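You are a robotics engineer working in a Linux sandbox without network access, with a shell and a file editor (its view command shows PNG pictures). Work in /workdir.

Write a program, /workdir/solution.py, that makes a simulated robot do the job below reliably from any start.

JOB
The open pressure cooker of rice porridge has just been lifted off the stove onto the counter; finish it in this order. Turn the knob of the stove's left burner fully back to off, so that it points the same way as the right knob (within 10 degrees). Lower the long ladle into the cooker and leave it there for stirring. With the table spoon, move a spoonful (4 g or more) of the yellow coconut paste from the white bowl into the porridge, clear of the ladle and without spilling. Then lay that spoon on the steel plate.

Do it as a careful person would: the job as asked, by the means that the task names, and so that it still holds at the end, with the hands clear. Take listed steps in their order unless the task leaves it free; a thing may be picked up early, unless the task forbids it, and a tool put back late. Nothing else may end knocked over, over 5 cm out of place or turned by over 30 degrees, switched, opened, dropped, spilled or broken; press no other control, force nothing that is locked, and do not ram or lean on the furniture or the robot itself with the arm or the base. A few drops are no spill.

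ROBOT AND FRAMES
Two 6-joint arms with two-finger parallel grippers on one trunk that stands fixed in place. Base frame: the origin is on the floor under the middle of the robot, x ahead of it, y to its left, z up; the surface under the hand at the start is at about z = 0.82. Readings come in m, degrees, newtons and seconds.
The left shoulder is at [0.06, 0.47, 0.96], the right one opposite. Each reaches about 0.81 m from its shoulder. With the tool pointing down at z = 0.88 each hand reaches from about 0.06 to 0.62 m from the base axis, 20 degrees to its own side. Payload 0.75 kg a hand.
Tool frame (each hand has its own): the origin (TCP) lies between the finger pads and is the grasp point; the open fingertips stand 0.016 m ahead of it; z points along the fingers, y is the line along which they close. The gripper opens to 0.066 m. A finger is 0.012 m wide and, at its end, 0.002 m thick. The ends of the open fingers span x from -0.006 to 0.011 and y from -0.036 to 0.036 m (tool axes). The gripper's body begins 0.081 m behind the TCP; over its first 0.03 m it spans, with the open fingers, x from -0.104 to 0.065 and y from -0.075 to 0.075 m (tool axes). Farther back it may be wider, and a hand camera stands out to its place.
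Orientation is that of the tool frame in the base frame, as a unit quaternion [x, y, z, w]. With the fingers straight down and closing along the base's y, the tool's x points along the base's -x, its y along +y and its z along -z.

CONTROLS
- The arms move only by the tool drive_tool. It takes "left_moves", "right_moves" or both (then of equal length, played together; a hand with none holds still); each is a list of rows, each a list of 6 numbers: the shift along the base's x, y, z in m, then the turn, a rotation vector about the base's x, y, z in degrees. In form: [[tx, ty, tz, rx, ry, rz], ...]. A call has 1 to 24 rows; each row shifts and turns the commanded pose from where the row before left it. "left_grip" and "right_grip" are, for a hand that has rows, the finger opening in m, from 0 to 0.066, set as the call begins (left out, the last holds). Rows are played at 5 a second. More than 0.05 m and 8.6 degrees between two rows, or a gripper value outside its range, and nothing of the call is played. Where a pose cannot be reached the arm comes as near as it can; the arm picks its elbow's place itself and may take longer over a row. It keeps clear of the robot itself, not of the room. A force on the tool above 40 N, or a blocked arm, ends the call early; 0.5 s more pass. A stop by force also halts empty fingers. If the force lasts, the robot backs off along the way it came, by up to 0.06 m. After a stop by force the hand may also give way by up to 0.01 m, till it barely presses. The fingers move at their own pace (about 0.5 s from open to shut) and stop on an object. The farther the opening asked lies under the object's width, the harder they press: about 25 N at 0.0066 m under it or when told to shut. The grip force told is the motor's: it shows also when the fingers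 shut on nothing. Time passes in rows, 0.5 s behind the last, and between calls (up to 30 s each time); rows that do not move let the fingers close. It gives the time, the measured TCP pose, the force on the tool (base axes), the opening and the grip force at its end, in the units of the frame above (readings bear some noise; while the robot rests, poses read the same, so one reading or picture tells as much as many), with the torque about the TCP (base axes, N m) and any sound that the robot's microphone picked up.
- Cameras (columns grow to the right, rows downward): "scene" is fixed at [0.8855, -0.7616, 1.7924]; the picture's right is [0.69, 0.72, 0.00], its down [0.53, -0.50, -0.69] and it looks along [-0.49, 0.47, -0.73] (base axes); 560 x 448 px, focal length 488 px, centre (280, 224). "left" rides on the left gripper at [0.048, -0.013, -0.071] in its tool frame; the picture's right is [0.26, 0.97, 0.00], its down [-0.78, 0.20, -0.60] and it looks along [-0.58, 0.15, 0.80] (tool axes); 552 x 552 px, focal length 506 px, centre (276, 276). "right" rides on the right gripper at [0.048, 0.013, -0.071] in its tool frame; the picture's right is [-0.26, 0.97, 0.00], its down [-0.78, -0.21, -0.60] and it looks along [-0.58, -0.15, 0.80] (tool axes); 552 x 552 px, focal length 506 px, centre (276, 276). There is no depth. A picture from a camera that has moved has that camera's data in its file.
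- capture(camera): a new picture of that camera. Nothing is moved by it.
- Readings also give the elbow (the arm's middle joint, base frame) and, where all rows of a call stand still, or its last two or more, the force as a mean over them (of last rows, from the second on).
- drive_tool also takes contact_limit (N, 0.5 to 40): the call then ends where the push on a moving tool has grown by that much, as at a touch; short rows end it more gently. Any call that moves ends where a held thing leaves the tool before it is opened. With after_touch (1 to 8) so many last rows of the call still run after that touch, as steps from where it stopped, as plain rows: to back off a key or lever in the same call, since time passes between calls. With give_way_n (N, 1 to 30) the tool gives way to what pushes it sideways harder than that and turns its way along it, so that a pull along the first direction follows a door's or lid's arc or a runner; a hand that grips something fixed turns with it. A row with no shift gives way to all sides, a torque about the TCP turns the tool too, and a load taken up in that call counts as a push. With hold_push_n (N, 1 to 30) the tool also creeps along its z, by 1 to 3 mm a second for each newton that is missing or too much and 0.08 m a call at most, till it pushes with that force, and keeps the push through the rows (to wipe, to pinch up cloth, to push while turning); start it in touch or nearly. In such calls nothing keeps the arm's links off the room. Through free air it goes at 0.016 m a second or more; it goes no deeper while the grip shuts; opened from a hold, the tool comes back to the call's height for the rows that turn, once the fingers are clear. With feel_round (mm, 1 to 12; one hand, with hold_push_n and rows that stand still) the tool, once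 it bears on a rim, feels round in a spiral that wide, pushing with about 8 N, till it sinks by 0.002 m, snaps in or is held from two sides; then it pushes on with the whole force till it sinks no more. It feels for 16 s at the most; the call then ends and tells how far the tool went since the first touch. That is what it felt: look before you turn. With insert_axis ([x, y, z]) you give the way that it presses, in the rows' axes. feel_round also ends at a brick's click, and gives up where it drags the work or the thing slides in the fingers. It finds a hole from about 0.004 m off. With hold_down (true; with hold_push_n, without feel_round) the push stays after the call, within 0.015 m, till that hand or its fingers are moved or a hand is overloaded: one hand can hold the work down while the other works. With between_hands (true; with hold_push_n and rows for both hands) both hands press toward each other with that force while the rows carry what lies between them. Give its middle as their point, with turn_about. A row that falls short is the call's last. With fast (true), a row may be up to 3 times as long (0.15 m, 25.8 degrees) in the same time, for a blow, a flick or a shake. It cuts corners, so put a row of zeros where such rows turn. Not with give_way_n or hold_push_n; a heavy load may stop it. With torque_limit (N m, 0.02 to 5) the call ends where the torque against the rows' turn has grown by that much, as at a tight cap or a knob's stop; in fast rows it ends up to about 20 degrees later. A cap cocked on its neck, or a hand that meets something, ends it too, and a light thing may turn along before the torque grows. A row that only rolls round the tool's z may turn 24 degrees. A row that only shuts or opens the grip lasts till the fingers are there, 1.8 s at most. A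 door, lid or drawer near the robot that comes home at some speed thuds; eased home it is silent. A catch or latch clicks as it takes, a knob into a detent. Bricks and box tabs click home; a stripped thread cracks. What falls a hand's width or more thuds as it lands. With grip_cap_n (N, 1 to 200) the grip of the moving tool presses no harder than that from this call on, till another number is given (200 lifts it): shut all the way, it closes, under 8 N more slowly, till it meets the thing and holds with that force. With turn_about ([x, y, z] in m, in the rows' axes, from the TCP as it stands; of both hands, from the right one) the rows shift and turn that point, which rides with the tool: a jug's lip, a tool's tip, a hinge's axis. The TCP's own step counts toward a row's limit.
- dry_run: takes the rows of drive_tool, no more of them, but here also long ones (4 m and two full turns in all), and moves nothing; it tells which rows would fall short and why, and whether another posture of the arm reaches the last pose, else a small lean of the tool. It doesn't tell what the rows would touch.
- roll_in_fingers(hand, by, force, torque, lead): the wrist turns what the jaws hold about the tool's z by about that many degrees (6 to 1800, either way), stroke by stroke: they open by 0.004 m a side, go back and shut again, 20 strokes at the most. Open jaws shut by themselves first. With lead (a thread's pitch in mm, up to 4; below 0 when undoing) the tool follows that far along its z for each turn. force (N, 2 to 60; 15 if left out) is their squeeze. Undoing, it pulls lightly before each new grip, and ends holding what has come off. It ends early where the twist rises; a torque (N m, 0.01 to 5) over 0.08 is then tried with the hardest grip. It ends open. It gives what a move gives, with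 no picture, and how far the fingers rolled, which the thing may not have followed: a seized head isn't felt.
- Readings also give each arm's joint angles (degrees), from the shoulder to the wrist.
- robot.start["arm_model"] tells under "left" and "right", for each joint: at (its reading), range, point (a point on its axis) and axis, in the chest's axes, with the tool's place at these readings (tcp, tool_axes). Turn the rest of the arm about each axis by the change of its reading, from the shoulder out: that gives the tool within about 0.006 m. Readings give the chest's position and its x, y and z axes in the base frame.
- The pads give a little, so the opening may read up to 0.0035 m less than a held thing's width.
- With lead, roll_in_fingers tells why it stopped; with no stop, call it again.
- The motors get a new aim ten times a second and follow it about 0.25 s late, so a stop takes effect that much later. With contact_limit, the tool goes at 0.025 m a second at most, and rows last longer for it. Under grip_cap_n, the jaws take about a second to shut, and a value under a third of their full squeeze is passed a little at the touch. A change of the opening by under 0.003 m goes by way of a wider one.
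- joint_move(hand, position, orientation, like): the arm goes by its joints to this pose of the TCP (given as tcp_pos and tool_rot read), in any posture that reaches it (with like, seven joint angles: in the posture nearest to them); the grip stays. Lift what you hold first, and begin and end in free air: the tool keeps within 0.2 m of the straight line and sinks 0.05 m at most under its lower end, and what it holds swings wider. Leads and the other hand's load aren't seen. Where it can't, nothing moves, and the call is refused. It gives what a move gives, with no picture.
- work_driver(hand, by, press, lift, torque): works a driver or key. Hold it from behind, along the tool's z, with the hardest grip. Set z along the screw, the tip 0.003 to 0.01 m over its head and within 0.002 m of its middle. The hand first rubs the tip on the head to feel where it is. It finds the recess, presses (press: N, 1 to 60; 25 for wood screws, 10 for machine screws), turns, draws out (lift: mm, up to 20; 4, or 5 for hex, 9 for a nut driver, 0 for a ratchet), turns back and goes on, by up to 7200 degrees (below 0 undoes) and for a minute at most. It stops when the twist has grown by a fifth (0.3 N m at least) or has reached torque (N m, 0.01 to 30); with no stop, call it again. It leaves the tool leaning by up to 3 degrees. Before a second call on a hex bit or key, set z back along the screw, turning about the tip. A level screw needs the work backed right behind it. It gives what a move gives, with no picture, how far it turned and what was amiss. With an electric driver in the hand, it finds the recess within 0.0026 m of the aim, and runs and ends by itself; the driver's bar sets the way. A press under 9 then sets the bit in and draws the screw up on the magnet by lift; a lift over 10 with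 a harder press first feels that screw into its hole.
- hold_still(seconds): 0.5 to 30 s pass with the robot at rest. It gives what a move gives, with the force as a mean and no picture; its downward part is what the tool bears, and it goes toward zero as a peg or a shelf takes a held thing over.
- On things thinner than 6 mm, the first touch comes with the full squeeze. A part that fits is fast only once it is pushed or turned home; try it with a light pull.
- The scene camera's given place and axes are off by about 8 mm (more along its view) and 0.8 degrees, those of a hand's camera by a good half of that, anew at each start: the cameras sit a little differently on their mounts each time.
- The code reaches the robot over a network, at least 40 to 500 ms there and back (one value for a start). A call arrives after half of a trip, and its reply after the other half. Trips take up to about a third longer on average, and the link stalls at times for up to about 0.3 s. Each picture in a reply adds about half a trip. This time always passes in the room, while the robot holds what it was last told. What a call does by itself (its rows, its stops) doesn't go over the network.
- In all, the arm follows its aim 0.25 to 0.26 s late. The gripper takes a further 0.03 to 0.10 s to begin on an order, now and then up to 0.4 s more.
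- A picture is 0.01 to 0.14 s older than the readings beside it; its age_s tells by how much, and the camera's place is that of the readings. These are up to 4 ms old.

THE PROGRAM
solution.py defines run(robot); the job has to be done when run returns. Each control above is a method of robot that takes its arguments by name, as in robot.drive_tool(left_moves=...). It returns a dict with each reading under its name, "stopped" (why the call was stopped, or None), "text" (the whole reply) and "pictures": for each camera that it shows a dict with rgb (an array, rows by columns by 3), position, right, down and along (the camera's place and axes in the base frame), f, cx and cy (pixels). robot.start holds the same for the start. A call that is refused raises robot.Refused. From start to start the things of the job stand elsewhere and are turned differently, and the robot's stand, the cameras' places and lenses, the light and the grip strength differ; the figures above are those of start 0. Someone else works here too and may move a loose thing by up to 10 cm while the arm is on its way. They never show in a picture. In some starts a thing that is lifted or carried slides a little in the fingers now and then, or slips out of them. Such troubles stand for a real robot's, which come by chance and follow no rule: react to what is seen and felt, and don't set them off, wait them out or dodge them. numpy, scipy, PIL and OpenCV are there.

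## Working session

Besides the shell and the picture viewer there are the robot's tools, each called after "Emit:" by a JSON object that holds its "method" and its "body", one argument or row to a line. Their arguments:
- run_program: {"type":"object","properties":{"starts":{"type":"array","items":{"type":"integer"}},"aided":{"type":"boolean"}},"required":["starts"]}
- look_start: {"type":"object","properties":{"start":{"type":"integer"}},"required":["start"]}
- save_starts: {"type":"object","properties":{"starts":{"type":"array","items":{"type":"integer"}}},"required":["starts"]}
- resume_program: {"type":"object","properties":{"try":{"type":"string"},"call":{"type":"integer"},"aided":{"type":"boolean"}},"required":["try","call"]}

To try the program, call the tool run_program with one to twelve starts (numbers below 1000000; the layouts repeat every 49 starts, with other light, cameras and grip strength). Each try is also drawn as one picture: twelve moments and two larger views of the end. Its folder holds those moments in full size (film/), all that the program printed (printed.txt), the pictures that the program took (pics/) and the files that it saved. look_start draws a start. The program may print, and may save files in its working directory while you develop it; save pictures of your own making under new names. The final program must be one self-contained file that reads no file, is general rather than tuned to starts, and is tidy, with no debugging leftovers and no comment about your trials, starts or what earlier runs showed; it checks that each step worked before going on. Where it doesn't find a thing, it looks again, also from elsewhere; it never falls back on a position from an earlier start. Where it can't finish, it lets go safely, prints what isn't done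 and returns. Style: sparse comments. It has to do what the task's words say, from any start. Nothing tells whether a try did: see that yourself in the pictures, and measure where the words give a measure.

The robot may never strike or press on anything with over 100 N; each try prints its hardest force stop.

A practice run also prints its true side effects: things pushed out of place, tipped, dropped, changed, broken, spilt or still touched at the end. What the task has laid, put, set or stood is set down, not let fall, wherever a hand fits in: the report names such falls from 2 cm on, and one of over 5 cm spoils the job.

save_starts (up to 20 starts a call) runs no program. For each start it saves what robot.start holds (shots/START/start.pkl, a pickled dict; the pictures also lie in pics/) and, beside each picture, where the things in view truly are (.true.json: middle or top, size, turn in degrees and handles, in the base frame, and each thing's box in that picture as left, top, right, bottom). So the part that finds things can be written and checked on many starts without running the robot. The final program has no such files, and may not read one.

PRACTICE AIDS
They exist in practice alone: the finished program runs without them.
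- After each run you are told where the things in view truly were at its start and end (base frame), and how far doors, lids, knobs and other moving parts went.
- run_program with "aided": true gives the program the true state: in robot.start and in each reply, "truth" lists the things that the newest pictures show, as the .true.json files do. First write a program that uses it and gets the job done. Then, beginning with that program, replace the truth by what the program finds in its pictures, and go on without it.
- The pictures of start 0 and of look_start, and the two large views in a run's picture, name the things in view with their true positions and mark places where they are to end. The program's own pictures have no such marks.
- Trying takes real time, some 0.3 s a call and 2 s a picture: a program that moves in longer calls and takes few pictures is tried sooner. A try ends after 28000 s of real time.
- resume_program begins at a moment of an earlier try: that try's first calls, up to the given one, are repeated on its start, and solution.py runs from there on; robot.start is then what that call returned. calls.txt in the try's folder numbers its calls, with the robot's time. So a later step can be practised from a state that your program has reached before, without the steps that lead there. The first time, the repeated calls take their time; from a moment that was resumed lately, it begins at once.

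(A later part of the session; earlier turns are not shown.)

View /workdir/dev/m0.png

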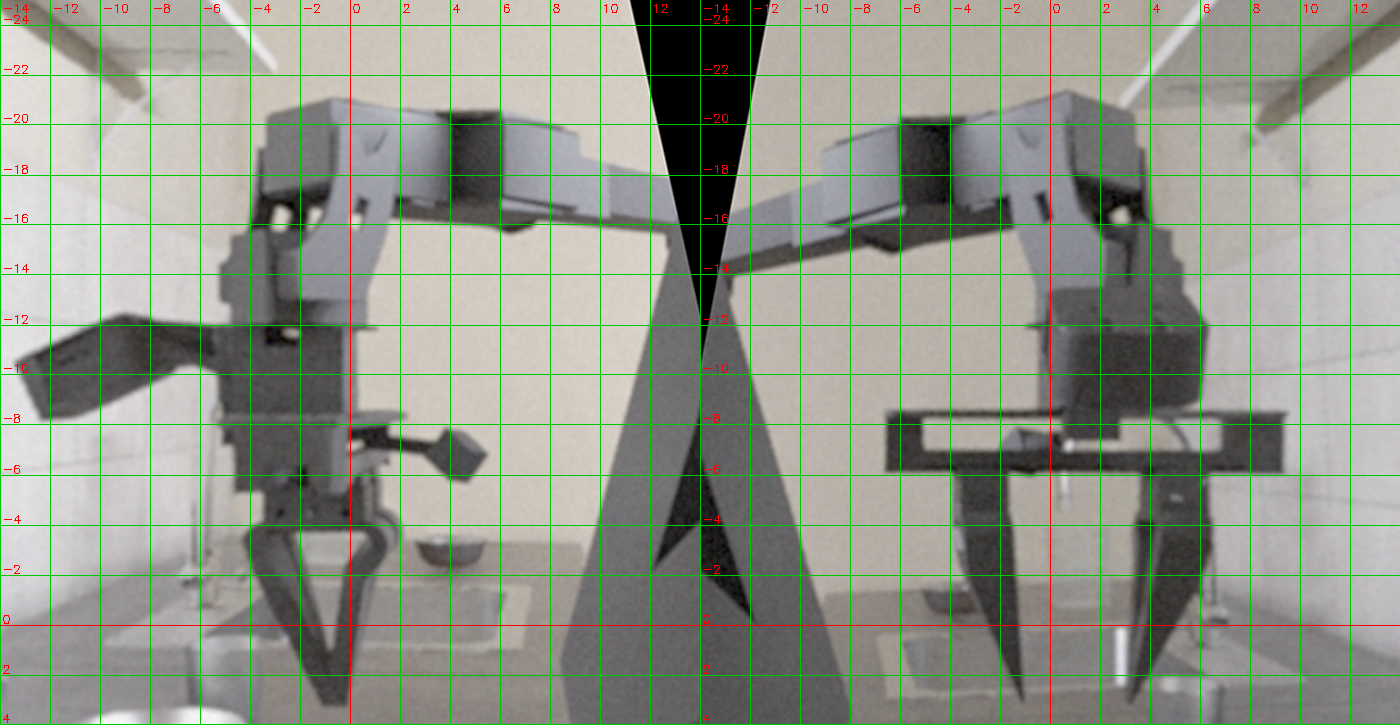

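```bash
cd /workdir; ls; ls dev runs; cat dev/kin.py; cat dev/xarm.py
```

```text
dev
pics
runs
shots
solution.py
start0
dev:
a1.py
a2.py
a3.py
a4.py
a5.py
a6.py
a7.py
e1.py
e2.py
e3.py
e4.py
e5.py
e6.py
e7.py
e8.py
kin.py
m0.png
m1.png
mont.py
poses.pkl
tab.py
vis0.py
xarm.py
xlib.py

runs:
003_start2
004_start2
005_start2
005_start4
005_start5
006_start5
007_start5
008_start5
009_start5
010_start5
011_start2
011_start4
011_start5
012_start5
import numpy as np
from scipy.spatial.transform import Rotation as Rot

UPPER, UPPER_SKEW, FORE, HAND = 0.3059, np.radians(11.23), 0.30, 0.1998
LIMITS = np.radians([[-175, 175], [-104, 70], [2, 178], [-175, 175], [-105, 126], [-175, 175]])
SHOULDER = {'left': np.array([0.06, 0.47, 0.96]), 'right': np.array([0.06, -0.47, 0.96])}
SIGN = {'left': np.array([-1, 1, 1, -1, 1, -1]), 'right': np.ones(6)}

def rx(a):
    c, s = np.cos(a), np.sin(a)
    return np.array([[1, 0, 0], [0, c, -s], [0, s, c]])
def ry(a):
    c, s = np.cos(a), np.sin(a)
    return np.array([[c, 0, s], [0, 1, 0], [-s, 0, c]])
def rz(a):
    c, s = np.cos(a), np.sin(a)
    return np.array([[c, -s, 0], [s, c, 0], [0, 0, 1]])
def rotvec(R): return Rot.from_matrix(R).as_rotvec()
def turn(w): return Rot.from_rotvec(w).as_matrix()
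def frame(yaw, pitch, roll=0.0):
    return rz(np.radians(yaw)) @ ry(np.radians(90 + pitch)) @ rz(np.radians(roll))

def chain(side, q):
    R1 = rz(q[0])
    elbow = SHOULDER[side] + R1 @ ry(q[1] + UPPER_SKEW) @ [0, 0, UPPER]
    R3 = R1 @ ry(q[1] + q[2])
    wrist = elbow + R3[:, 2] * FORE
    R4 = R3 @ rz(q[3])
    R = R4 @ ry(q[4]) @ rz(q[5])
    pts = [SHOULDER[side], SHOULDER[side], elbow, wrist, wrist, wrist]
    axes = [R1[:, 2], R1[:, 1], R1[:, 1], R3[:, 2], R4[:, 1], R[:, 2]]
    return wrist + R[:, 2] * HAND, R, np.array(pts), np.array(axes)
def fk(side, q): return chain(side, q)[:2]
def jac(side, q):
    p, R, pts, ax = chain(side, q)
    return np.vstack([np.cross(ax, p - pts).T, ax.T])
def ik(side, p, R, near=None):
    w = p - R[:, 2] * HAND - SHOULDER[side]
    d = np.linalg.norm(w)
    c = (d * d - UPPER ** 2 - FORE ** 2) / (2 * UPPER * FORE)
    if abs(c) > 1: return None
    bend = np.arccos(c)
    q0 = np.arctan2(w[1], w[0])
    q1 = np.arccos(w[2] / d) - np.arctan2(FORE * np.sin(bend), UPPER + FORE * c) - UPPER_SKEW
    q2 = bend + UPPER_SKEW
    M = (rz(q0) @ ry(q1 + q2)).T @ R
    out = []
    for s in (1, -1):
        out.append(np.array([q0, q1, q2, np.arctan2(s * M[1, 2], s * M[0, 2]), s * np.arccos(np.clip(M[2, 2], -1, 1)), np.arctan2(s * M[2, 1], -s * M[2, 0])]))
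    if near is None: return out[0]
    return min(out, key=lambda q: np.abs(q - near).sum())
def joints(r, side):
    return np.radians(np.delete(r[side + '_joint angles'], 2)) * SIGN[side]
def blend(p0, R0, p1, R1, n):
    w = rotvec(R1 @ R0.T)
    return [(p0 + (p1 - p0) * t, turn(w * t) @ R0) for t in np.linspace(0, 1, n + 1)[1:]]
def path_ok(side, q, poses, margin=0.05):
    for p, R in poses:
        q1 = ik(side, p, R, q)
        if q1 is None or (q1 < LIMITS[:, 0] + margin).any() or (q1 > LIMITS[:, 1] - margin).any() or q1[2] < 0.35 or np.abs(q1 - q).max() > 0.6:
            return None
        q = q1
    return q
import pickle
LOG = []
class Arm:
    def __init__(s, robot, side, offset=np.zeros(6)):
        s.robot, s.side, s.offset = robot, side, np.radians(offset)
        s.read(robot.start)
    def read(s, r):
        a = s.side; s.reply = r
        s.rp, s.rR = np.array(r[a+'_tcp_pos']), Rot.from_quat(r[a+'_tool_rot']).as_matrix()
        q = joints(r, a); s.q = q
        p0, R0 = fk(a, q); p1, R1 = fk(a, q + s.offset)
        s.p, s.R = s.rp + p1 - p0, R1 @ R0.T @ s.rR
        s.gap, s.force = r[a+'_finger_gap'], np.array(r[a+'_force'])
    def play(s, qs, grip=None, wait=0, quiet=False, **k):
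        p, R = s.rp, s.rR; rows = []
        for q in qs:
            p1, R1 = fk(s.side, q)
            rows.append([float(v) for v in np.r_[p1 - p, np.degrees(rotvec(R1 @ R.T))]]); p, R = p1, R1
        rows += [[0.0]*6]*wait
        if grip is not None: k[s.side+'_grip'] = grip
        for i in range(0, len(rows), 24):
            r = s.robot.drive_tool(**{s.side+'_moves': rows[i:i+24]}, **k)
            s.read(r)
            extra = [l for l in r['text'].split('\n') if not l.startswith(('left','right','t:','chest'))]
            if extra: print('   !!', extra)
            if r['stopped']: break
        return r
    def line(s, *way, step=0.03, ang=7, **k):
        p, R, q, qs = s.p, s.R, s.q + s.offset, []
        for p1, R1 in way:
            n = int(max(1, np.ceil(np.linalg.norm(p1-p)/step), np.ceil(np.degrees(np.linalg.norm(rotvec(R1@R.T)))/ang)))
            for pp, RR in blend(p, R, np.array(p1), R1, n):
                q = ik(s.side, pp, RR, q)
                assert q is not None and (q > LIMITS[:,0]).all() and (q < LIMITS[:,1]).all(), (pp, q)
                qs.append(q - s.offset)
            p, R = np.array(p1), R1
        return s.play(qs, **k)
    def swing(s, p, R, **k):
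        q1 = ik(s.side, np.array(p), R) - s.offset
        for n in range(1, 200):
            qs = np.linspace(s.q, q1, n+1); P = [fk(s.side, q) for q in qs]
            if all(np.linalg.norm(a[0]-b[0]) < 0.04 and np.linalg.norm(rotvec(a[1]@b[1].T)) < 0.135 for a, b in zip(P, P[1:])): break
        return s.play(qs[1:], **k)
    def settle(s, p, R, tol=0.002, n=3):
        for i in range(n):
            if np.linalg.norm(s.p-p) < tol: break
            s.line((np.array(p), R))
    def still(s, n=1, **k): return s.play([], wait=n, **k)
    def show(s, tag):
        z = s.R[:,2]
        print(f"{tag} t={s.reply['t']} p={s.p.round(4)} yaw={np.degrees(np.arctan2(z[1],z[0])):.0f} pitch={np.degrees(-np.arcsin(z[2])):.1f} F={s.force} gap={s.gap} gf={s.reply[s.side+'_gripper_force']} q={np.degrees(s.q).round(0)}")
def pic(robot, c, arms=()):
    r = robot.capture(camera=c); LOG.append(dict(c=c, r=r, arms={a.side: (a.q, a.p, a.R, a.gap) for a in arms}))
    pickle.dump(LOG, open('log.pkl', 'wb')); return r
def thing(r, name): return [t for t in r['truth'] if t['name'] == name and 'centre' in t][0]
def tell(r, *names):
    for t in r['truth']:
        if t['name'] in names: print('     ', {k: v for k, v in t.items() if k not in ('size','box','axis','shut_open','moves','pivot')})
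def look_pose(side, eye, at, yaw_up=None):
    mount = np.array([0.048, -0.013 if side == 'left' else 0.013, -0.071]); sg = 1 if side == 'left' else -1
    C = Rot.from_matrix(np.array([[0.26*sg,0.97,0],[-0.78,0.2*sg,-0.6],[-0.58,0.15*sg,0.8]]).T).as_matrix()
    d = np.array(at, float)-eye; d /= np.linalg.norm(d)
    yaw = np.degrees(np.arctan2(d[1], d[0])); pitch = np.degrees(-np.arcsin(d[2]))
    R = frame(yaw, pitch+36); a = R @ C[:,2]; w = np.cross(a, d); R = turn(w/np.linalg.norm(w)*np.arccos(a@d)) @ R
    return eye - R @ mount, R
np.set_printoptions(suppress=True, linewidth=200)
```

```bash
cd /workdir; cat dev/vis0.py; cat dev/a1.py | head -60; cat dev/mont.py; cat dev/tab.py; ls shots/0 shots/0/pics
```

```text
import numpy as np, cv2
from kin import *
from scipy.ndimage import map_coordinates
from scipy.optimize import least_squares
class View:
    def __init__(s,pic):
        s.rgb=np.asarray(pic['rgb']); s.pos=np.array(pic['position'],float)
        s.R=Rot.from_matrix(np.array([pic['right'],pic['down'],pic['along']],float).T).as_matrix()
        s.f,s.c=pic['f'],np.array([pic['cx'],pic['cy']])-0.5
        s.g=cv2.GaussianBlur(s.rgb.astype(np.float32).mean(2),(0,0),1.0)
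    def project(s,P,pose=None):
        pos,R=pose or (s.pos,s.R)
        c=(P-pos)@R
        return c[...,:2]/np.maximum(c[...,2:],1e-3)*s.f+s.c
    def ray(s,uv,pose=None):
        pos,R=pose or (s.pos,s.R)
        uv=np.asarray(uv,float); d=np.concatenate([(uv-s.c)/s.f,np.ones(uv.shape[:-1]+(1,))],-1)
        return d@R.T
    def on_plane(s,uv,z,pose=None):
        pos,R=pose or (s.pos,s.R)
        d=s.ray(uv,pose); return pos+d*((z-pos[2])/d[...,2:])
    def sample(s,img,uv): return map_coordinates(img,[uv[...,1],uv[...,0]],order=1,mode='nearest')
def circle(c,r,z,n=120):
    a=np.linspace(0,2*np.pi,n,endpoint=False); d=np.c_[np.cos(a),np.sin(a),0*a]
    return np.array([c[0],c[1],z])+r*d,d
FM={}
def fmask(side):
    m=np.zeros((552,552),np.uint8)
    for poly in ([[0,135],[98,122],[98,195],[0,365]],[[432,205],[552,255],[552,552],[440,552],[397,260]]):
        cv2.fillPoly(m,[np.array(poly)],1)
    return (m if side=='left' else m[:,::-1]).astype(np.float32)
from kin import *
import pickle,sys
from scipy.optimize import least_squares
np.set_printoptions(precision=2,suppress=True,linewidth=150)
def grav(a,q):
    p,R,pts,ax=chain(a,q)
    out=[]
    for j in range(6):
        pos=[(pts[1]+pts[2])/2,(pts[2]+pts[3])/2,pts[3]+R[:,2]*0.1-R[:,0]*0.02]
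        first=[1,2,5]
        out.append(sum(m*np.cross(ax[j],c-pts[j])[2]*-9.81 if j<=f else 0 for c,f,m in zip(pos,first,[0.8,0.9,0.9])))
    return np.array(out)
a='left'
for run in ('005_start2','005_start4','005_start5'):
    L=pickle.load(open(f'../runs/{run}/log.pkl','rb'))
    E=[e for e in L if e['kind']=='go' and e['kw']['a']==a]
    Q=np.array([ik(a,np.array(e['r'][a+'_tcp_pos']),Rot.from_quat(e['r'][a+'_tool_rot']).as_matrix(),joints(e['r'],a)) for e in E])
    G=np.array([grav(a,q) for q in Q])
    T=np.array([jac(a,q).T@np.r_[e['r'][a+'_force'],e['r'][a+'_wrist_torque']] for q,e in zip(Q,E)])
    def res(x,mode):
        QC=np.array([ik(a,e['cmd'][a][0]+x[:3]*1e-3,e['cmd'][a][1]@turn(np.radians(x[3:6])),q) for e,q in zip(E,Q)])
        D=np.degrees(Q-QC); out=[];C=[]
        for j in range(6):
            A=np.c_[T[:,j],G[:,j],np.ones(len(D))*mode]; c=np.linalg.lstsq(A,D[:,j],rcond=None)[0]; out.append(A@c-D[:,j]);C.append(c)
        return np.array(out),np.array(C)
    for mode in (0,1):
        f=least_squares(lambda x:res(x,mode)[0].ravel(),np.zeros(6))
        o,C=res(f.x,mode); print(run,f.x,o.std(1),C.T.round(2).tolist())
import sys, glob
from PIL import Image, ImageDraw
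def mont(files, out='dev/m0.png', cols=4, size=414, rot=False):
    rows=(len(files)+cols-1)//cols
    im=Image.new('RGB',(cols*size,rows*size))
    for i,f in enumerate(files):
        a=Image.open(f).convert('RGB'); k=size/max(a.size); a=a.resize((int(a.size[0]*k),int(a.size[1]*k)),Image.LANCZOS)
        if rot and 'scene' not in f: a=a.rotate(180)
        ImageDraw.Draw(a).text((3,3),'/'.join(f.split('/')[-3::2]),fill=(0,255,0))
        im.paste(a,(i%cols*size,i//cols*size))
    im.save(out)
if __name__=='__main__':
    mont(sys.argv[3:],cols=int(sys.argv[1]),size=int(sys.argv[2]))
import json,pickle
import numpy as np
for s in range(40):
    d=json.load(open(f'shots/{s}/pics/000_scene.true.json'))
    st=pickle.load(open(f'shots/{s}/start.pkl','rb'))
    o=f'{s:2d} '
    for t in d['things']:
        n=t['name']
        if 'top' in t: continue
        if n=='steel bowl': continue
        c=t['centre']
        o+=f"| {n[:5]} {c[0]:.3f} {c[1]:.3f} {c[2]:.3f} {t.get('yaw',t.get('now')):.0f}"
        if 'axis' in t: o+=f" {np.degrees(np.arctan2(-t['axis'][1],-t['axis'][0])):.1f}"
    print(o)
for s in range(40):
    st=pickle.load(open(f'shots/{s}/start.pkl','rb'))
    d=json.load(open(f'shots/{s}/pics/000_scene.true.json'))
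    p=st['pictures']
    print(s,p['scene']['position'],p['scene']['along'],p['scene']['f'],p['right']['f'],p['left']['f'],st['right_tcp_pos'],st['left_tcp_pos'],[t['size'] for t in d['things'] if t['name'] in('ladle','spoon','pressure cooker','white bowl of coconut paste')] if s<8 else '')
shots/0:
pics
start.pkl

shots/0/pics:
000_left.json
000_left.png
000_left.true.json
000_right.json
000_right.png
000_right.true.json
000_scene.json
000_scene.png
000_scene.true.json
```

```bash
cd /workdir; python3 dev/tab.py; cat shots/0/pics/000_scene.true.json; cat shots/0/pics/000_left.json
```

```text
 0 | left  0.666 -0.030 0.873 90 -0.0| ladle 0.322 -0.579 0.825 -87| press 0.506 -0.277 0.890 6| spoon 0.281 0.014 0.829 -72| white 0.492 0.043 0.850 138| steel 0.358 0.412 0.830 6
 1 | left  0.666 0.020 0.873 90 -0.0| ladle 0.301 -0.163 0.825 88| press 0.476 -0.243 0.890 5| spoon 0.292 0.101 0.829 155| white 0.488 0.166 0.850 96
 2 | left  0.666 0.020 0.873 90 -0.0| ladle 0.298 -0.397 0.825 -89| press 0.432 -0.177 0.890 0| spoon 0.305 0.096 0.829 -168| white 0.490 0.099 0.850 -85| steel 0.336 0.323 0.830 160
 3 | left  0.666 0.020 0.873 90 -0.0| ladle 0.298 -0.397 0.825 -89| press 0.432 -0.177 0.890 0| spoon 0.262 0.089 0.829 106| white 0.494 0.110 0.850 173| steel 0.358 0.332 0.830 94
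 4 | left  0.666 0.020 0.873 90 -0.0| ladle 0.298 -0.397 0.825 -89| press 0.507 -0.201 0.890 7| spoon 0.310 0.113 0.829 -125| white 0.469 0.092 0.850 5| steel 0.352 0.372 0.830 156
 5 | left  0.666 0.020 0.873 90 -0.0| ladle 0.298 -0.397 0.825 -89| press 0.432 -0.177 0.890 0| spoon 0.269 0.115 0.829 -86| white 0.470 0.130 0.850 -90| steel 0.357 0.365 0.830 96
 6 | left  0.666 0.020 0.873 90 -0.0| ladle 0.298 -0.397 0.825 -89| press 0.432 -0.177 0.890 0| spoon 0.253 0.091 0.829 -83| white 0.451 0.116 0.850 11| steel 0.329 0.343 0.830 6
 7 | left  0.666 0.070 0.873 90 -0.0| ladle 0.298 -0.347 0.825 -89| press 0.432 -0.127 0.890 0| spoon 0.294 0.171 0.829 -138| white 0.477 0.163 0.850 89| steel 0.339 0.447 0.830 145
 8 | left  0.666 0.020 0.873 90 -0.0| ladle 0.298 -0.397 0.825 -89| press 0.432 -0.177 0.890 0| spoon 0.254 0.007 0.829 87| white 0.491 0.121 0.850 32
 9 | left  0.666 0.070 0.873 90 -0.0| ladle 0.298 -0.347 0.825 -89| press 0.432 -0.127 0.890 0| spoon 0.320 0.160 0.829 -60| white 0.492 0.221 0.850 90| steel 0.318 0.469 0.830 -9
10 | left  0.666 0.020 0.873 90 -0.0| ladle 0.298 -0.397 0.825 -89| press 0.432 -0.177 0.890 0| spoon 0.289 0.009 0.829 -92| white 0.498 0.147 0.850 75| steel 0.327 0.392 0.830 31
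11 | left  0.666 0.020 0.873 90 -0.0| ladle 0.298 -0.397 0.825 -89| press 0.432 -0.177 0.890 0| spoon 0.304 0.157 0.829 -79| white 0.470 0.130 0.850 -90
12 | left  0.666 0.020 0.873 90 -0.0| ladle 0.253 -0.446 0.825 -86| press 0.432 -0.177 0.890 0| spoon 0.262 0.055 0.829 -97| white 0.428 0.104 0.850 -78| steel 0.336 0.347 0.830 -128
13 | left  0.666 0.070 0.873 90 -0.0| ladle 0.298 -0.347 0.825 -89| press 0.495 -0.164 0.890 5| spoon 0.276 0.023 0.829 92| white 0.409 0.119 0.850 -96| steel 0.366 0.467 0.830 157
14 | left  0.666 0.020 0.873 90 -0.0| ladle 0.298 -0.397 0.825 -89| press 0.432 -0.177 0.890 0| spoon 0.242 0.147 0.829 91| white 0.487 0.148 0.850 -60| steel 0.336 0.398 0.830 -118
15 | left  0.666 0.020 0.873 90 -0.0| ladle 0.298 -0.397 0.825 -89| press 0.432 -0.177 0.890 0| spoon 0.323 0.179 0.829 -112| white 0.470 0.130 0.850 -90| steel 0.323 0.416 0.830 -83
16 | left  0.666 0.070 0.873 90 -0.0| ladle 0.298 -0.347 0.825 -89| press 0.432 -0.127 0.890 0| spoon 0.289 0.187 0.829 33| white 0.470 0.180 0.850 -90
17 | left  0.666 -0.030 0.873 90 -0.0| ladle 0.298 -0.447 0.825 -89| press 0.432 -0.227 0.890 0| spoon 0.312 0.061 0.829 22| white 0.496 0.071 0.850 -10| steel 0.378 0.302 0.830 -11
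18 | left  0.666 0.020 0.873 90 -0.0| ladle 0.298 -0.397 0.825 -89| press 0.432 -0.177 0.890 0| spoon 0.257 0.097 0.829 -89| white 0.470 0.130 0.850 -90| steel 0.364 0.369 0.830 27
19 | left  0.666 0.020 0.873 90 -0.0| ladle 0.298 -0.397 0.825 -89| press 0.432 -0.177 0.890 0| spoon 0.303 0.177 0.829 -67| white 0.480 0.109 0.850 -72
20 | left  0.666 0.020 0.873 90 -0.0| ladle 0.298 -0.397 0.825 -89| press 0.493 -0.219 0.890 5| spoon 0.267 0.124 0.829 -101| white 0.488 0.129 0.850 -14| steel 0.376 0.380 0.830 165
21 | left  0.666 0.020 0.873 90 -0.0| ladle 0.298 -0.397 0.825 -89| press 0.432 -0.177 0.890 0| spoon 0.295 0.177 0.829 -180| white 0.495 0.125 0.850 83| steel 0.350 0.379 0.830 53
22 | left  0.666 0.070 0.873 90 -0.0| ladle 0.298 -0.347 0.825 -89| press 0.432 -0.127 0.890 0| spoon 0.315 0.212 0.829 -118| white 0.483 0.163 0.850 96
23 | left  0.666 0.070 0.873 90 -0.0| ladle 0.298 -0.347 0.825 -89| press 0.432 -0.127 0.890 0| spoon 0.294 0.123 0.829 179| white 0.470 0.180 0.850 -90| steel 0.337 0.452 0.830 151
24 | left  0.666 0.020 0.873 90 -0.0| ladle 0.252 -0.377 0.825 -90| press 0.460 -0.162 0.890 -7| spoon 0.241 0.127 0.829 -91| white 0.450 0.159 0.850 -98| steel 0.333 0.353 0.830 -88
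25 | left  0.666 0.020 0.873 90 -0.0| ladle 0.298 -0.397 0.825 -89| press 0.432 -0.177 0.890 0| spoon 0.293 0.120 0.829 -89| white 0.474 0.098 0.850 98
26 | left  0.666 0.020 0.873 90 -0.0| ladle 0.298 -0.397 0.825 -89| press 0.432 -0.177 0.890 0| spoon 0.251 0.129 0.829 -94| white 0.500 0.132 0.850 -151
27 | left  0.666 0.020 0.873 90 -0.0| ladle 0.298 -0.397 0.825 -89| press 0.432 -0.177 0.890 0| spoon 0.294 0.147 0.829 -137| white 0.494 0.199 0.850 88
28 | left  0.666 0.020 0.873 90 -0.0| ladle 0.298 -0.397 0.825 -89| press 0.432 -0.177 0.890 0| spoon 0.262 0.079 0.829 -74| white 0.498 0.178 0.850 -145| steel 0.355 0.452 0.830 -91| steel 0.560 0.780 0.866 -90
29 | left  0.666 0.020 0.873 90 -0.0| ladle 0.249 -0.388 0.825 -89| press 0.432 -0.177 0.890 0| spoon 0.320 0.110 0.829 -60| white 0.491 0.109 0.850 73| steel 0.560 0.780 0.866 -90
30 | left  0.666 0.020 0.873 90 -0.0| ladle 0.298 -0.397 0.825 -89| press 0.432 -0.177 0.890 0| spoon 0.320 0.110 0.829 -60| white 0.470 0.130 0.850 -90| steel 0.352 0.390 0.830 -137
31 | left  0.666 0.020 0.873 90 -0.0| ladle 0.290 -0.165 0.825 98| press 0.503 -0.300 0.890 12| spoon 0.320 0.110 0.829 -60| white 0.499 0.059 0.850 -134| steel 0.366 0.364 0.830 -63
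32 | left  0.666 0.020 0.873 90 -0.0| ladle 0.298 -0.397 0.825 -89| press 0.432 -0.177 0.890 0| spoon 0.304 0.126 0.829 -141| white 0.500 0.149 0.850 -168| steel 0.346 0.393 0.830 108
33 | left  0.666 0.020 0.873 90 -0.0| ladle 0.298 -0.397 0.825 -89| press 0.432 -0.177 0.890 0| spoon 0.292 0.118 0.829 -43| white 0.470 0.130 0.850 -90| steel 0.365 0.350 0.830 23
34 | left  0.666 0.020 0.873 90 -0.0| ladle 0.267 -0.421 0.825 -91| press 0.432 -0.177 0.890 0| spoon 0.244 0.097 0.829 -91| white 0.488 0.105 0.850 173| steel 0.331 0.378 0.830 -116
35 | left  0.666 0.020 0.873 90 -0.0| ladle 0.260 -0.168 0.825 87| press 0.432 -0.177 0.890 0| spoon 0.297 0.085 0.829 -20| white 0.487 0.112 0.850 90
36 | left  0.666 0.020 0.873 90 -0.0| ladle 0.256 -0.260 0.825 91| press 0.432 -0.177 0.890 0| spoon 0.297 0.161 0.829 -165| white 0.484 0.109 0.850 -169| steel 0.371 0.408 0.830 164
37 | left  0.666 0.020 0.873 90 -0.0| ladle 0.298 -0.397 0.825 -89| press 0.432 -0.177 0.890 0| spoon 0.320 0.110 0.829 -60| white 0.499 0.114 0.850 -66| steel 0.385 0.339 0.830 92
38 | left  0.666 0.020 0.873 90 -0.0| ladle 0.298 -0.397 0.825 -89| press 0.432 -0.177 0.890 0| spoon 0.264 0.076 0.829 83| white 0.475 0.119 0.850 100| steel 0.385 0.323 0.830 -179
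39 | left  0.666 -0.030 0.873 90 -0.0| ladle 0.298 -0.447 0.825 -89| press 0.492 -0.289 0.890 -5| spoon 0.296 0.077 0.829 112| white 0.472 0.042 0.850 -56| steel 0.309 0.315 0.830 84
0 [ 0.8855 -0.7616  1.7924] [-0.495   0.4745 -0.7279] 488.0 505.6 505.6 [0.3045, -0.1805, 1.147] [0.3004, 0.4697, 1.1583] [[0.318, 0.068, 0.05], [0.215, 0.367, 0.14], [0.189, 0.039, 0.018], [0.132, 0.132, 0.059]]
1 [0.891  0.3246 1.8225] [-0.5293 -0.297  -0.7947] 463.7 505.6 505.6 [0.261, -0.127, 1.1464] [0.2712, 0.1038, 1.1457] [[0.318, 0.068, 0.05], [0.215, 0.367, 0.14], [0.189, 0.039, 0.018], [0.132, 0.132, 0.059]]
2 [0.6498 0.575  1.7241] [-0.3778 -0.5444 -0.749 ] 509.9 505.6 505.6 [0.3084, -0.1742, 1.1466] [0.2622, 0.1252, 1.1461] [[0.318, 0.068, 0.05], [0.215, 0.367, 0.14], [0.189, 0.039, 0.018], [0.132, 0.132, 0.059]]
3 [0.6895 0.4534 1.7992] [-0.4073 -0.4403 -0.8002] 513.6 505.6 505.6 [0.2564, -0.135, 1.1471] [0.2722, 0.1026, 1.1462] [[0.318, 0.068, 0.05], [0.215, 0.367, 0.14], [0.189, 0.039, 0.018], [0.132, 0.132, 0.059]]
4 [ 0.8609 -0.4351  1.8339] [-0.478   0.3025 -0.8246] 476.7 505.6 505.6 [0.2583, -0.1315, 1.1462] [0.269, 0.1096, 1.1464] [[0.318, 0.068, 0.05], [0.215, 0.367, 0.14], [0.189, 0.039, 0.018], [0.132, 0.132, 0.059]]
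5 [ 0.7321 -0.6535  1.7585] [-0.3575  0.5206 -0.7754] 491.1 505.6 505.6 [0.2659, -0.1153, 1.1467] [0.2694, 0.108, 1.1459] [[0.318, 0.068, 0.05], [0.215, 0.367, 0.14], [0.189, 0.039, 0.018], [0.132, 0.132, 0.059]]
6 [ 0.6662 -0.675   1.7736] [-0.2715  0.548  -0.7912] 446.5 505.6 505.6 [0.2664, -0.1149, 1.1466] [0.2753, 0.0924, 1.1462] [[0.318, 0.068, 0.05], [0.215, 0.367, 0.14], [0.189, 0.039, 0.018], [0.132, 0.132, 0.059]]
7 [0.6193 0.8037 1.6364] [-0.3274 -0.6583 -0.6779] 476.4 505.6 505.6 [0.2682, -0.1117, 1.1678] [0.3106, 0.1717, 1.1466] [[0.318, 0.068, 0.05], [0.215, 0.367, 0.14], [0.189, 0.039, 0.018], [0.132, 0.132, 0.059]]
8 [ 0.7324 -0.5773  1.8358] [-0.3782  0.4587 -0.8041] 472.1 505.6 505.6 [0.2592, -0.1305, 1.1461] [0.2736, 0.0979, 1.1457] 
9 [ 0.9506 -0.2933  1.8305] [-0.5847  0.246  -0.7731] 541.1 505.6 505.6 [0.2871, -0.0583, 1.1459] [0.3019, 0.1864, 1.1467] 
10 [0.7293 0.5804 1.7675] [-0.3859 -0.5292 -0.7557] 509.1 505.6 505.6 [0.2555, -0.1383, 1.1684] [0.2774, 0.0876, 1.1462] 
11 [ 0.8681 -0.4179  1.8412] [-0.5118  0.3173 -0.7983] 564.2 505.6 505.6 [0.2566, -0.1355, 1.1469] [0.2756, 0.0918, 1.1459] 
12 [0.8043 0.6127 1.6168] [-0.523  -0.5677 -0.6358] 539.2 505.6 505.6 [0.2579, -0.1332, 1.1474] [0.2751, 0.0943, 1.146] 
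13 [0.8796 0.3451 1.8684] [-0.4872 -0.2631 -0.8327] 489.0 505.6 505.6 [0.2664, -0.1153, 1.146] [0.3049, 0.1812, 1.1462] 
14 [0.6641 0.6656 1.7133] [-0.3804 -0.5701 -0.7282] 493.5 505.6 505.6 [0.2604, -0.1281, 1.1469] [0.3097, 0.1725, 1.1462] 
15 [ 0.7573 -0.7697  1.6423] [-0.4308  0.6052 -0.6694] 511.9 505.6 505.6 [0.2694, -0.1085, 1.1463] [0.2574, 0.1333, 1.1465] 
16 [0.9029 0.5629 1.6818] [-0.5666 -0.465  -0.6802] 542.4 505.6 505.6 [0.2735, -0.0969, 1.1454] [0.2588, 0.1315, 1.1467] 
17 [ 0.8717 -0.7248  1.6386] [-0.5274  0.5325 -0.6621] 575.3 505.6 505.6 [0.3113, -0.1681, 1.1466] [0.2726, 0.1002, 1.1459] 
18 [ 0.9502 -0.4335  1.7664] [-0.5959  0.3167 -0.738 ] 557.6 505.6 505.6 [0.263, -0.1221, 1.146] [0.2728, 0.0988, 1.146] 
19 [ 0.7966 -0.767   1.6111] [-0.4674  0.6059 -0.6437] 536.3 505.6 505.6 [0.2717, -0.1032, 1.1462] [0.2742, 0.0954, 1.1456] 
20 [0.8485 0.6357 2.1065] [-0.3787 -0.4567 -0.805 ] 615.4 505.6 505.6 [0.3034, -0.1825, 1.1474] [0.2637, 0.1219, 1.1467] 
21 [ 0.8935 -0.6756  1.6353] [-0.5512  0.5209 -0.6518] 601.7 505.6 505.6 [0.2653, -0.1179, 1.146] [0.2572, 0.1353, 1.1464] 
22 [0.4586 0.6824 1.7876] [-0.1589 -0.5592 -0.8137] 429.9 505.6 505.6 [0.2723, -0.0994, 1.1463] [0.2612, 0.1261, 1.1466] 
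23 [ 0.7793 -0.6621  1.6942] [-0.4104  0.5741 -0.7085] 502.4 505.6 505.6 [0.2791, -0.0815, 1.1464] [0.3056, 0.179, 1.1474] 
24 [0.8774 0.5402 1.5949] [-0.5776 -0.5284 -0.6222] 501.3 505.6 505.6 [0.3114, -0.1689, 1.1468] [0.272, 0.102, 1.1454] 
25 [0.9046 0.5284 1.73  ] [-0.5673 -0.4332 -0.7004] 527.2 505.6 505.6 [0.2596, -0.1287, 1.1465] [0.2748, 0.0946, 1.1457] 
26 [0.8528 0.6714 1.654 ] [-0.541  -0.5467 -0.6391] 528.5 505.6 505.6 [0.2735, -0.0968, 1.1459] [0.2713, 0.1042, 1.1462] 
27 [0.6895 0.6634 1.7377] [-0.3908 -0.5486 -0.7391] 485.2 505.6 505.6 [0.2677, -0.1115, 1.1459] [0.2714, 0.104, 1.1465] 
28 [0.7938 0.7256 1.7727] [-0.4461 -0.5496 -0.7063] 544.8 505.6 505.6 [0.2554, -0.1369, 1.1472] [0.2569, 0.6536, 1.1393] 
29 [0.5663 0.7965 1.7848] [-0.2571 -0.6152 -0.7453] 486.3 505.6 505.6 [0.267, -0.1139, 1.1465] [0.264, 0.6452, 1.1389] 
30 [ 0.7418 -0.7141  1.7102] [-0.4098  0.5497 -0.728 ] 509.7 505.6 505.6 [0.3104, -0.1711, 1.1468] [0.2666, 0.1159, 1.146] 
31 [ 0.7702 -0.5525  1.8043] [-0.3261  0.4095 -0.8521] 410.0 505.6 505.6 [0.302, -0.1851, 1.1472] [0.2768, 0.0886, 1.1462] 
32 [0.6536 0.6248 1.7504] [-0.3676 -0.5382 -0.7584] 484.3 505.6 505.6 [0.2576, -0.1333, 1.1466] [0.2668, 0.1143, 1.1466] 
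33 [0.5315 0.5611 1.8015] [-0.2406 -0.5144 -0.8231] 453.1 505.6 505.6 [0.2679, -0.111, 1.1463] [0.2588, 0.1319, 1.1711] 
34 [0.7147 0.6683 2.1488] [-0.2695 -0.4858 -0.8315] 605.3 505.6 505.6 [0.2724, -0.1004, 1.1461] [0.2758, 0.0899, 1.1462] 
35 [0.802  0.3898 1.8104] [-0.5002 -0.3348 -0.7986] 502.7 505.6 505.6 [0.2723, -0.1009, 1.1463] [0.272, 0.1022, 1.1465] 
36 [ 0.8492 -0.3517  1.7572] [-0.5059  0.3296 -0.7972] 511.9 505.6 505.6 [0.2677, -0.112, 1.1464] [0.2577, 0.134, 1.1468] 
37 [0.6175 0.5235 1.7748] [-0.3289 -0.496  -0.8037] 468.0 505.6 505.6 [0.2677, -0.1115, 1.1465] [0.2772, 0.0877, 1.1457] 
38 [0.5368 0.578  1.7322] [-0.2406 -0.5626 -0.791 ] 455.2 505.6 505.6 [0.3113, -0.169, 1.1472] [0.2699, 0.1067, 1.1457] 
39 [ 0.8575 -0.5883  1.7632] [-0.486   0.4117 -0.771 ] 449.0 505.6 505.6 [0.2583, -0.1328, 1.1468] [0.3006, 0.4699, 1.158] 
{"time_s": 0.0, "things": [{"name": "left burner knob", "centre": [0.666, -0.03, 0.873], "handles": [[0.656, -0.03, 0.873]], "moves": "turns", "axis": [-1.0, 0.0, 0.0], "pivot": [0.674, -0.03, 0.873], "now": 90.0, "shut_open": [0.0, 180.0], "box": [440, 282, 457, 297]}, {"name": "ladle", "centre": [0.322, -0.579, 0.825], "size": [0.318, 0.068, 0.05], "yaw": -87.0, "tilt": 10, "foot_top_z": [0.774, 0.876], "box": [98, 296, 222, 408]}, {"name": "pressure cooker", "centre": [0.506, -0.277, 0.89], "size": [0.215, 0.367, 0.14], "yaw": 6.0, "tilt": 0, "foot_top_z": [0.82, 0.96], "box": [231, 239, 398, 342]}, {"name": "spoon", "centre": [0.281, 0.014, 0.829], "size": [0.189, 0.039, 0.018], "yaw": -72.0, "tilt": 0, "foot_top_z": [0.82, 0.838], "handles": [[0.273, 0.039, 0.828]], "box": [318, 188, 350, 229]}, {"name": "white bowl of coconut paste", "centre": [0.492, 0.043, 0.85], "size": [0.132, 0.132, 0.059], "yaw": 138.0, "tilt": 0, "foot_top_z":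 [0.82, 0.879], "box": [381, 212, 434, 257]}, {"name": "steel plate", "top": [0.358, 0.412, 0.821], "size": [0.116, 0.116], "yaw": 6.0}, {"name": "steel plate", "centre": [0.358, 0.412, 0.83], "size": [0.208, 0.208, 0.02], "yaw": 6.0, "tilt": 0, "foot_top_z": [0.82, 0.84], "box": [407, 134, 478, 179]}, {"name": "steel bowl", "centre": [0.585, 0.46, 0.845], "size": [0.132, 0.132, 0.051], "yaw": -90.0, "tilt": 0, "foot_top_z": [0.82, 0.871], "box": [498, 160, 548, 199]}, {"name": "steel bowl", "centre": [0.58, 0.605, 0.845], "size": [0.132, 0.132, 0.051], "yaw": -90.0, "tilt": 0, "foot_top_z": [0.82, 0.871], "box": [521, 139, 560, 174]}]}{"position": [0.2538, 0.4573, 1.2297], "right": [-0.2564, 0.9666, 0.0022], "down": [0.7795, 0.2054, 0.5919], "along": [0.5717, 0.1534, -0.806], "f": 505.6, "cx": 276.0, "cy": 276.0, "age_s": 0.039}
```

View /workdir/start0/pics/000_scene.png

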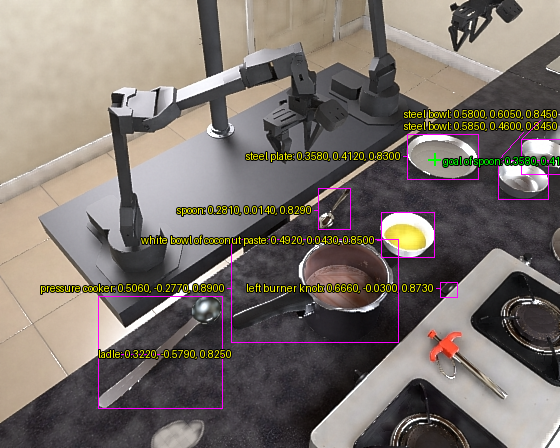

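```bash
cd /workdir; python3 dev/mont.py 4 500 $(for i in 0 1 2 3 4 5 6 7 8 9 10 11; do echo shots/$i/pics/000_scene.png; done)
```

```text
(no output)
```

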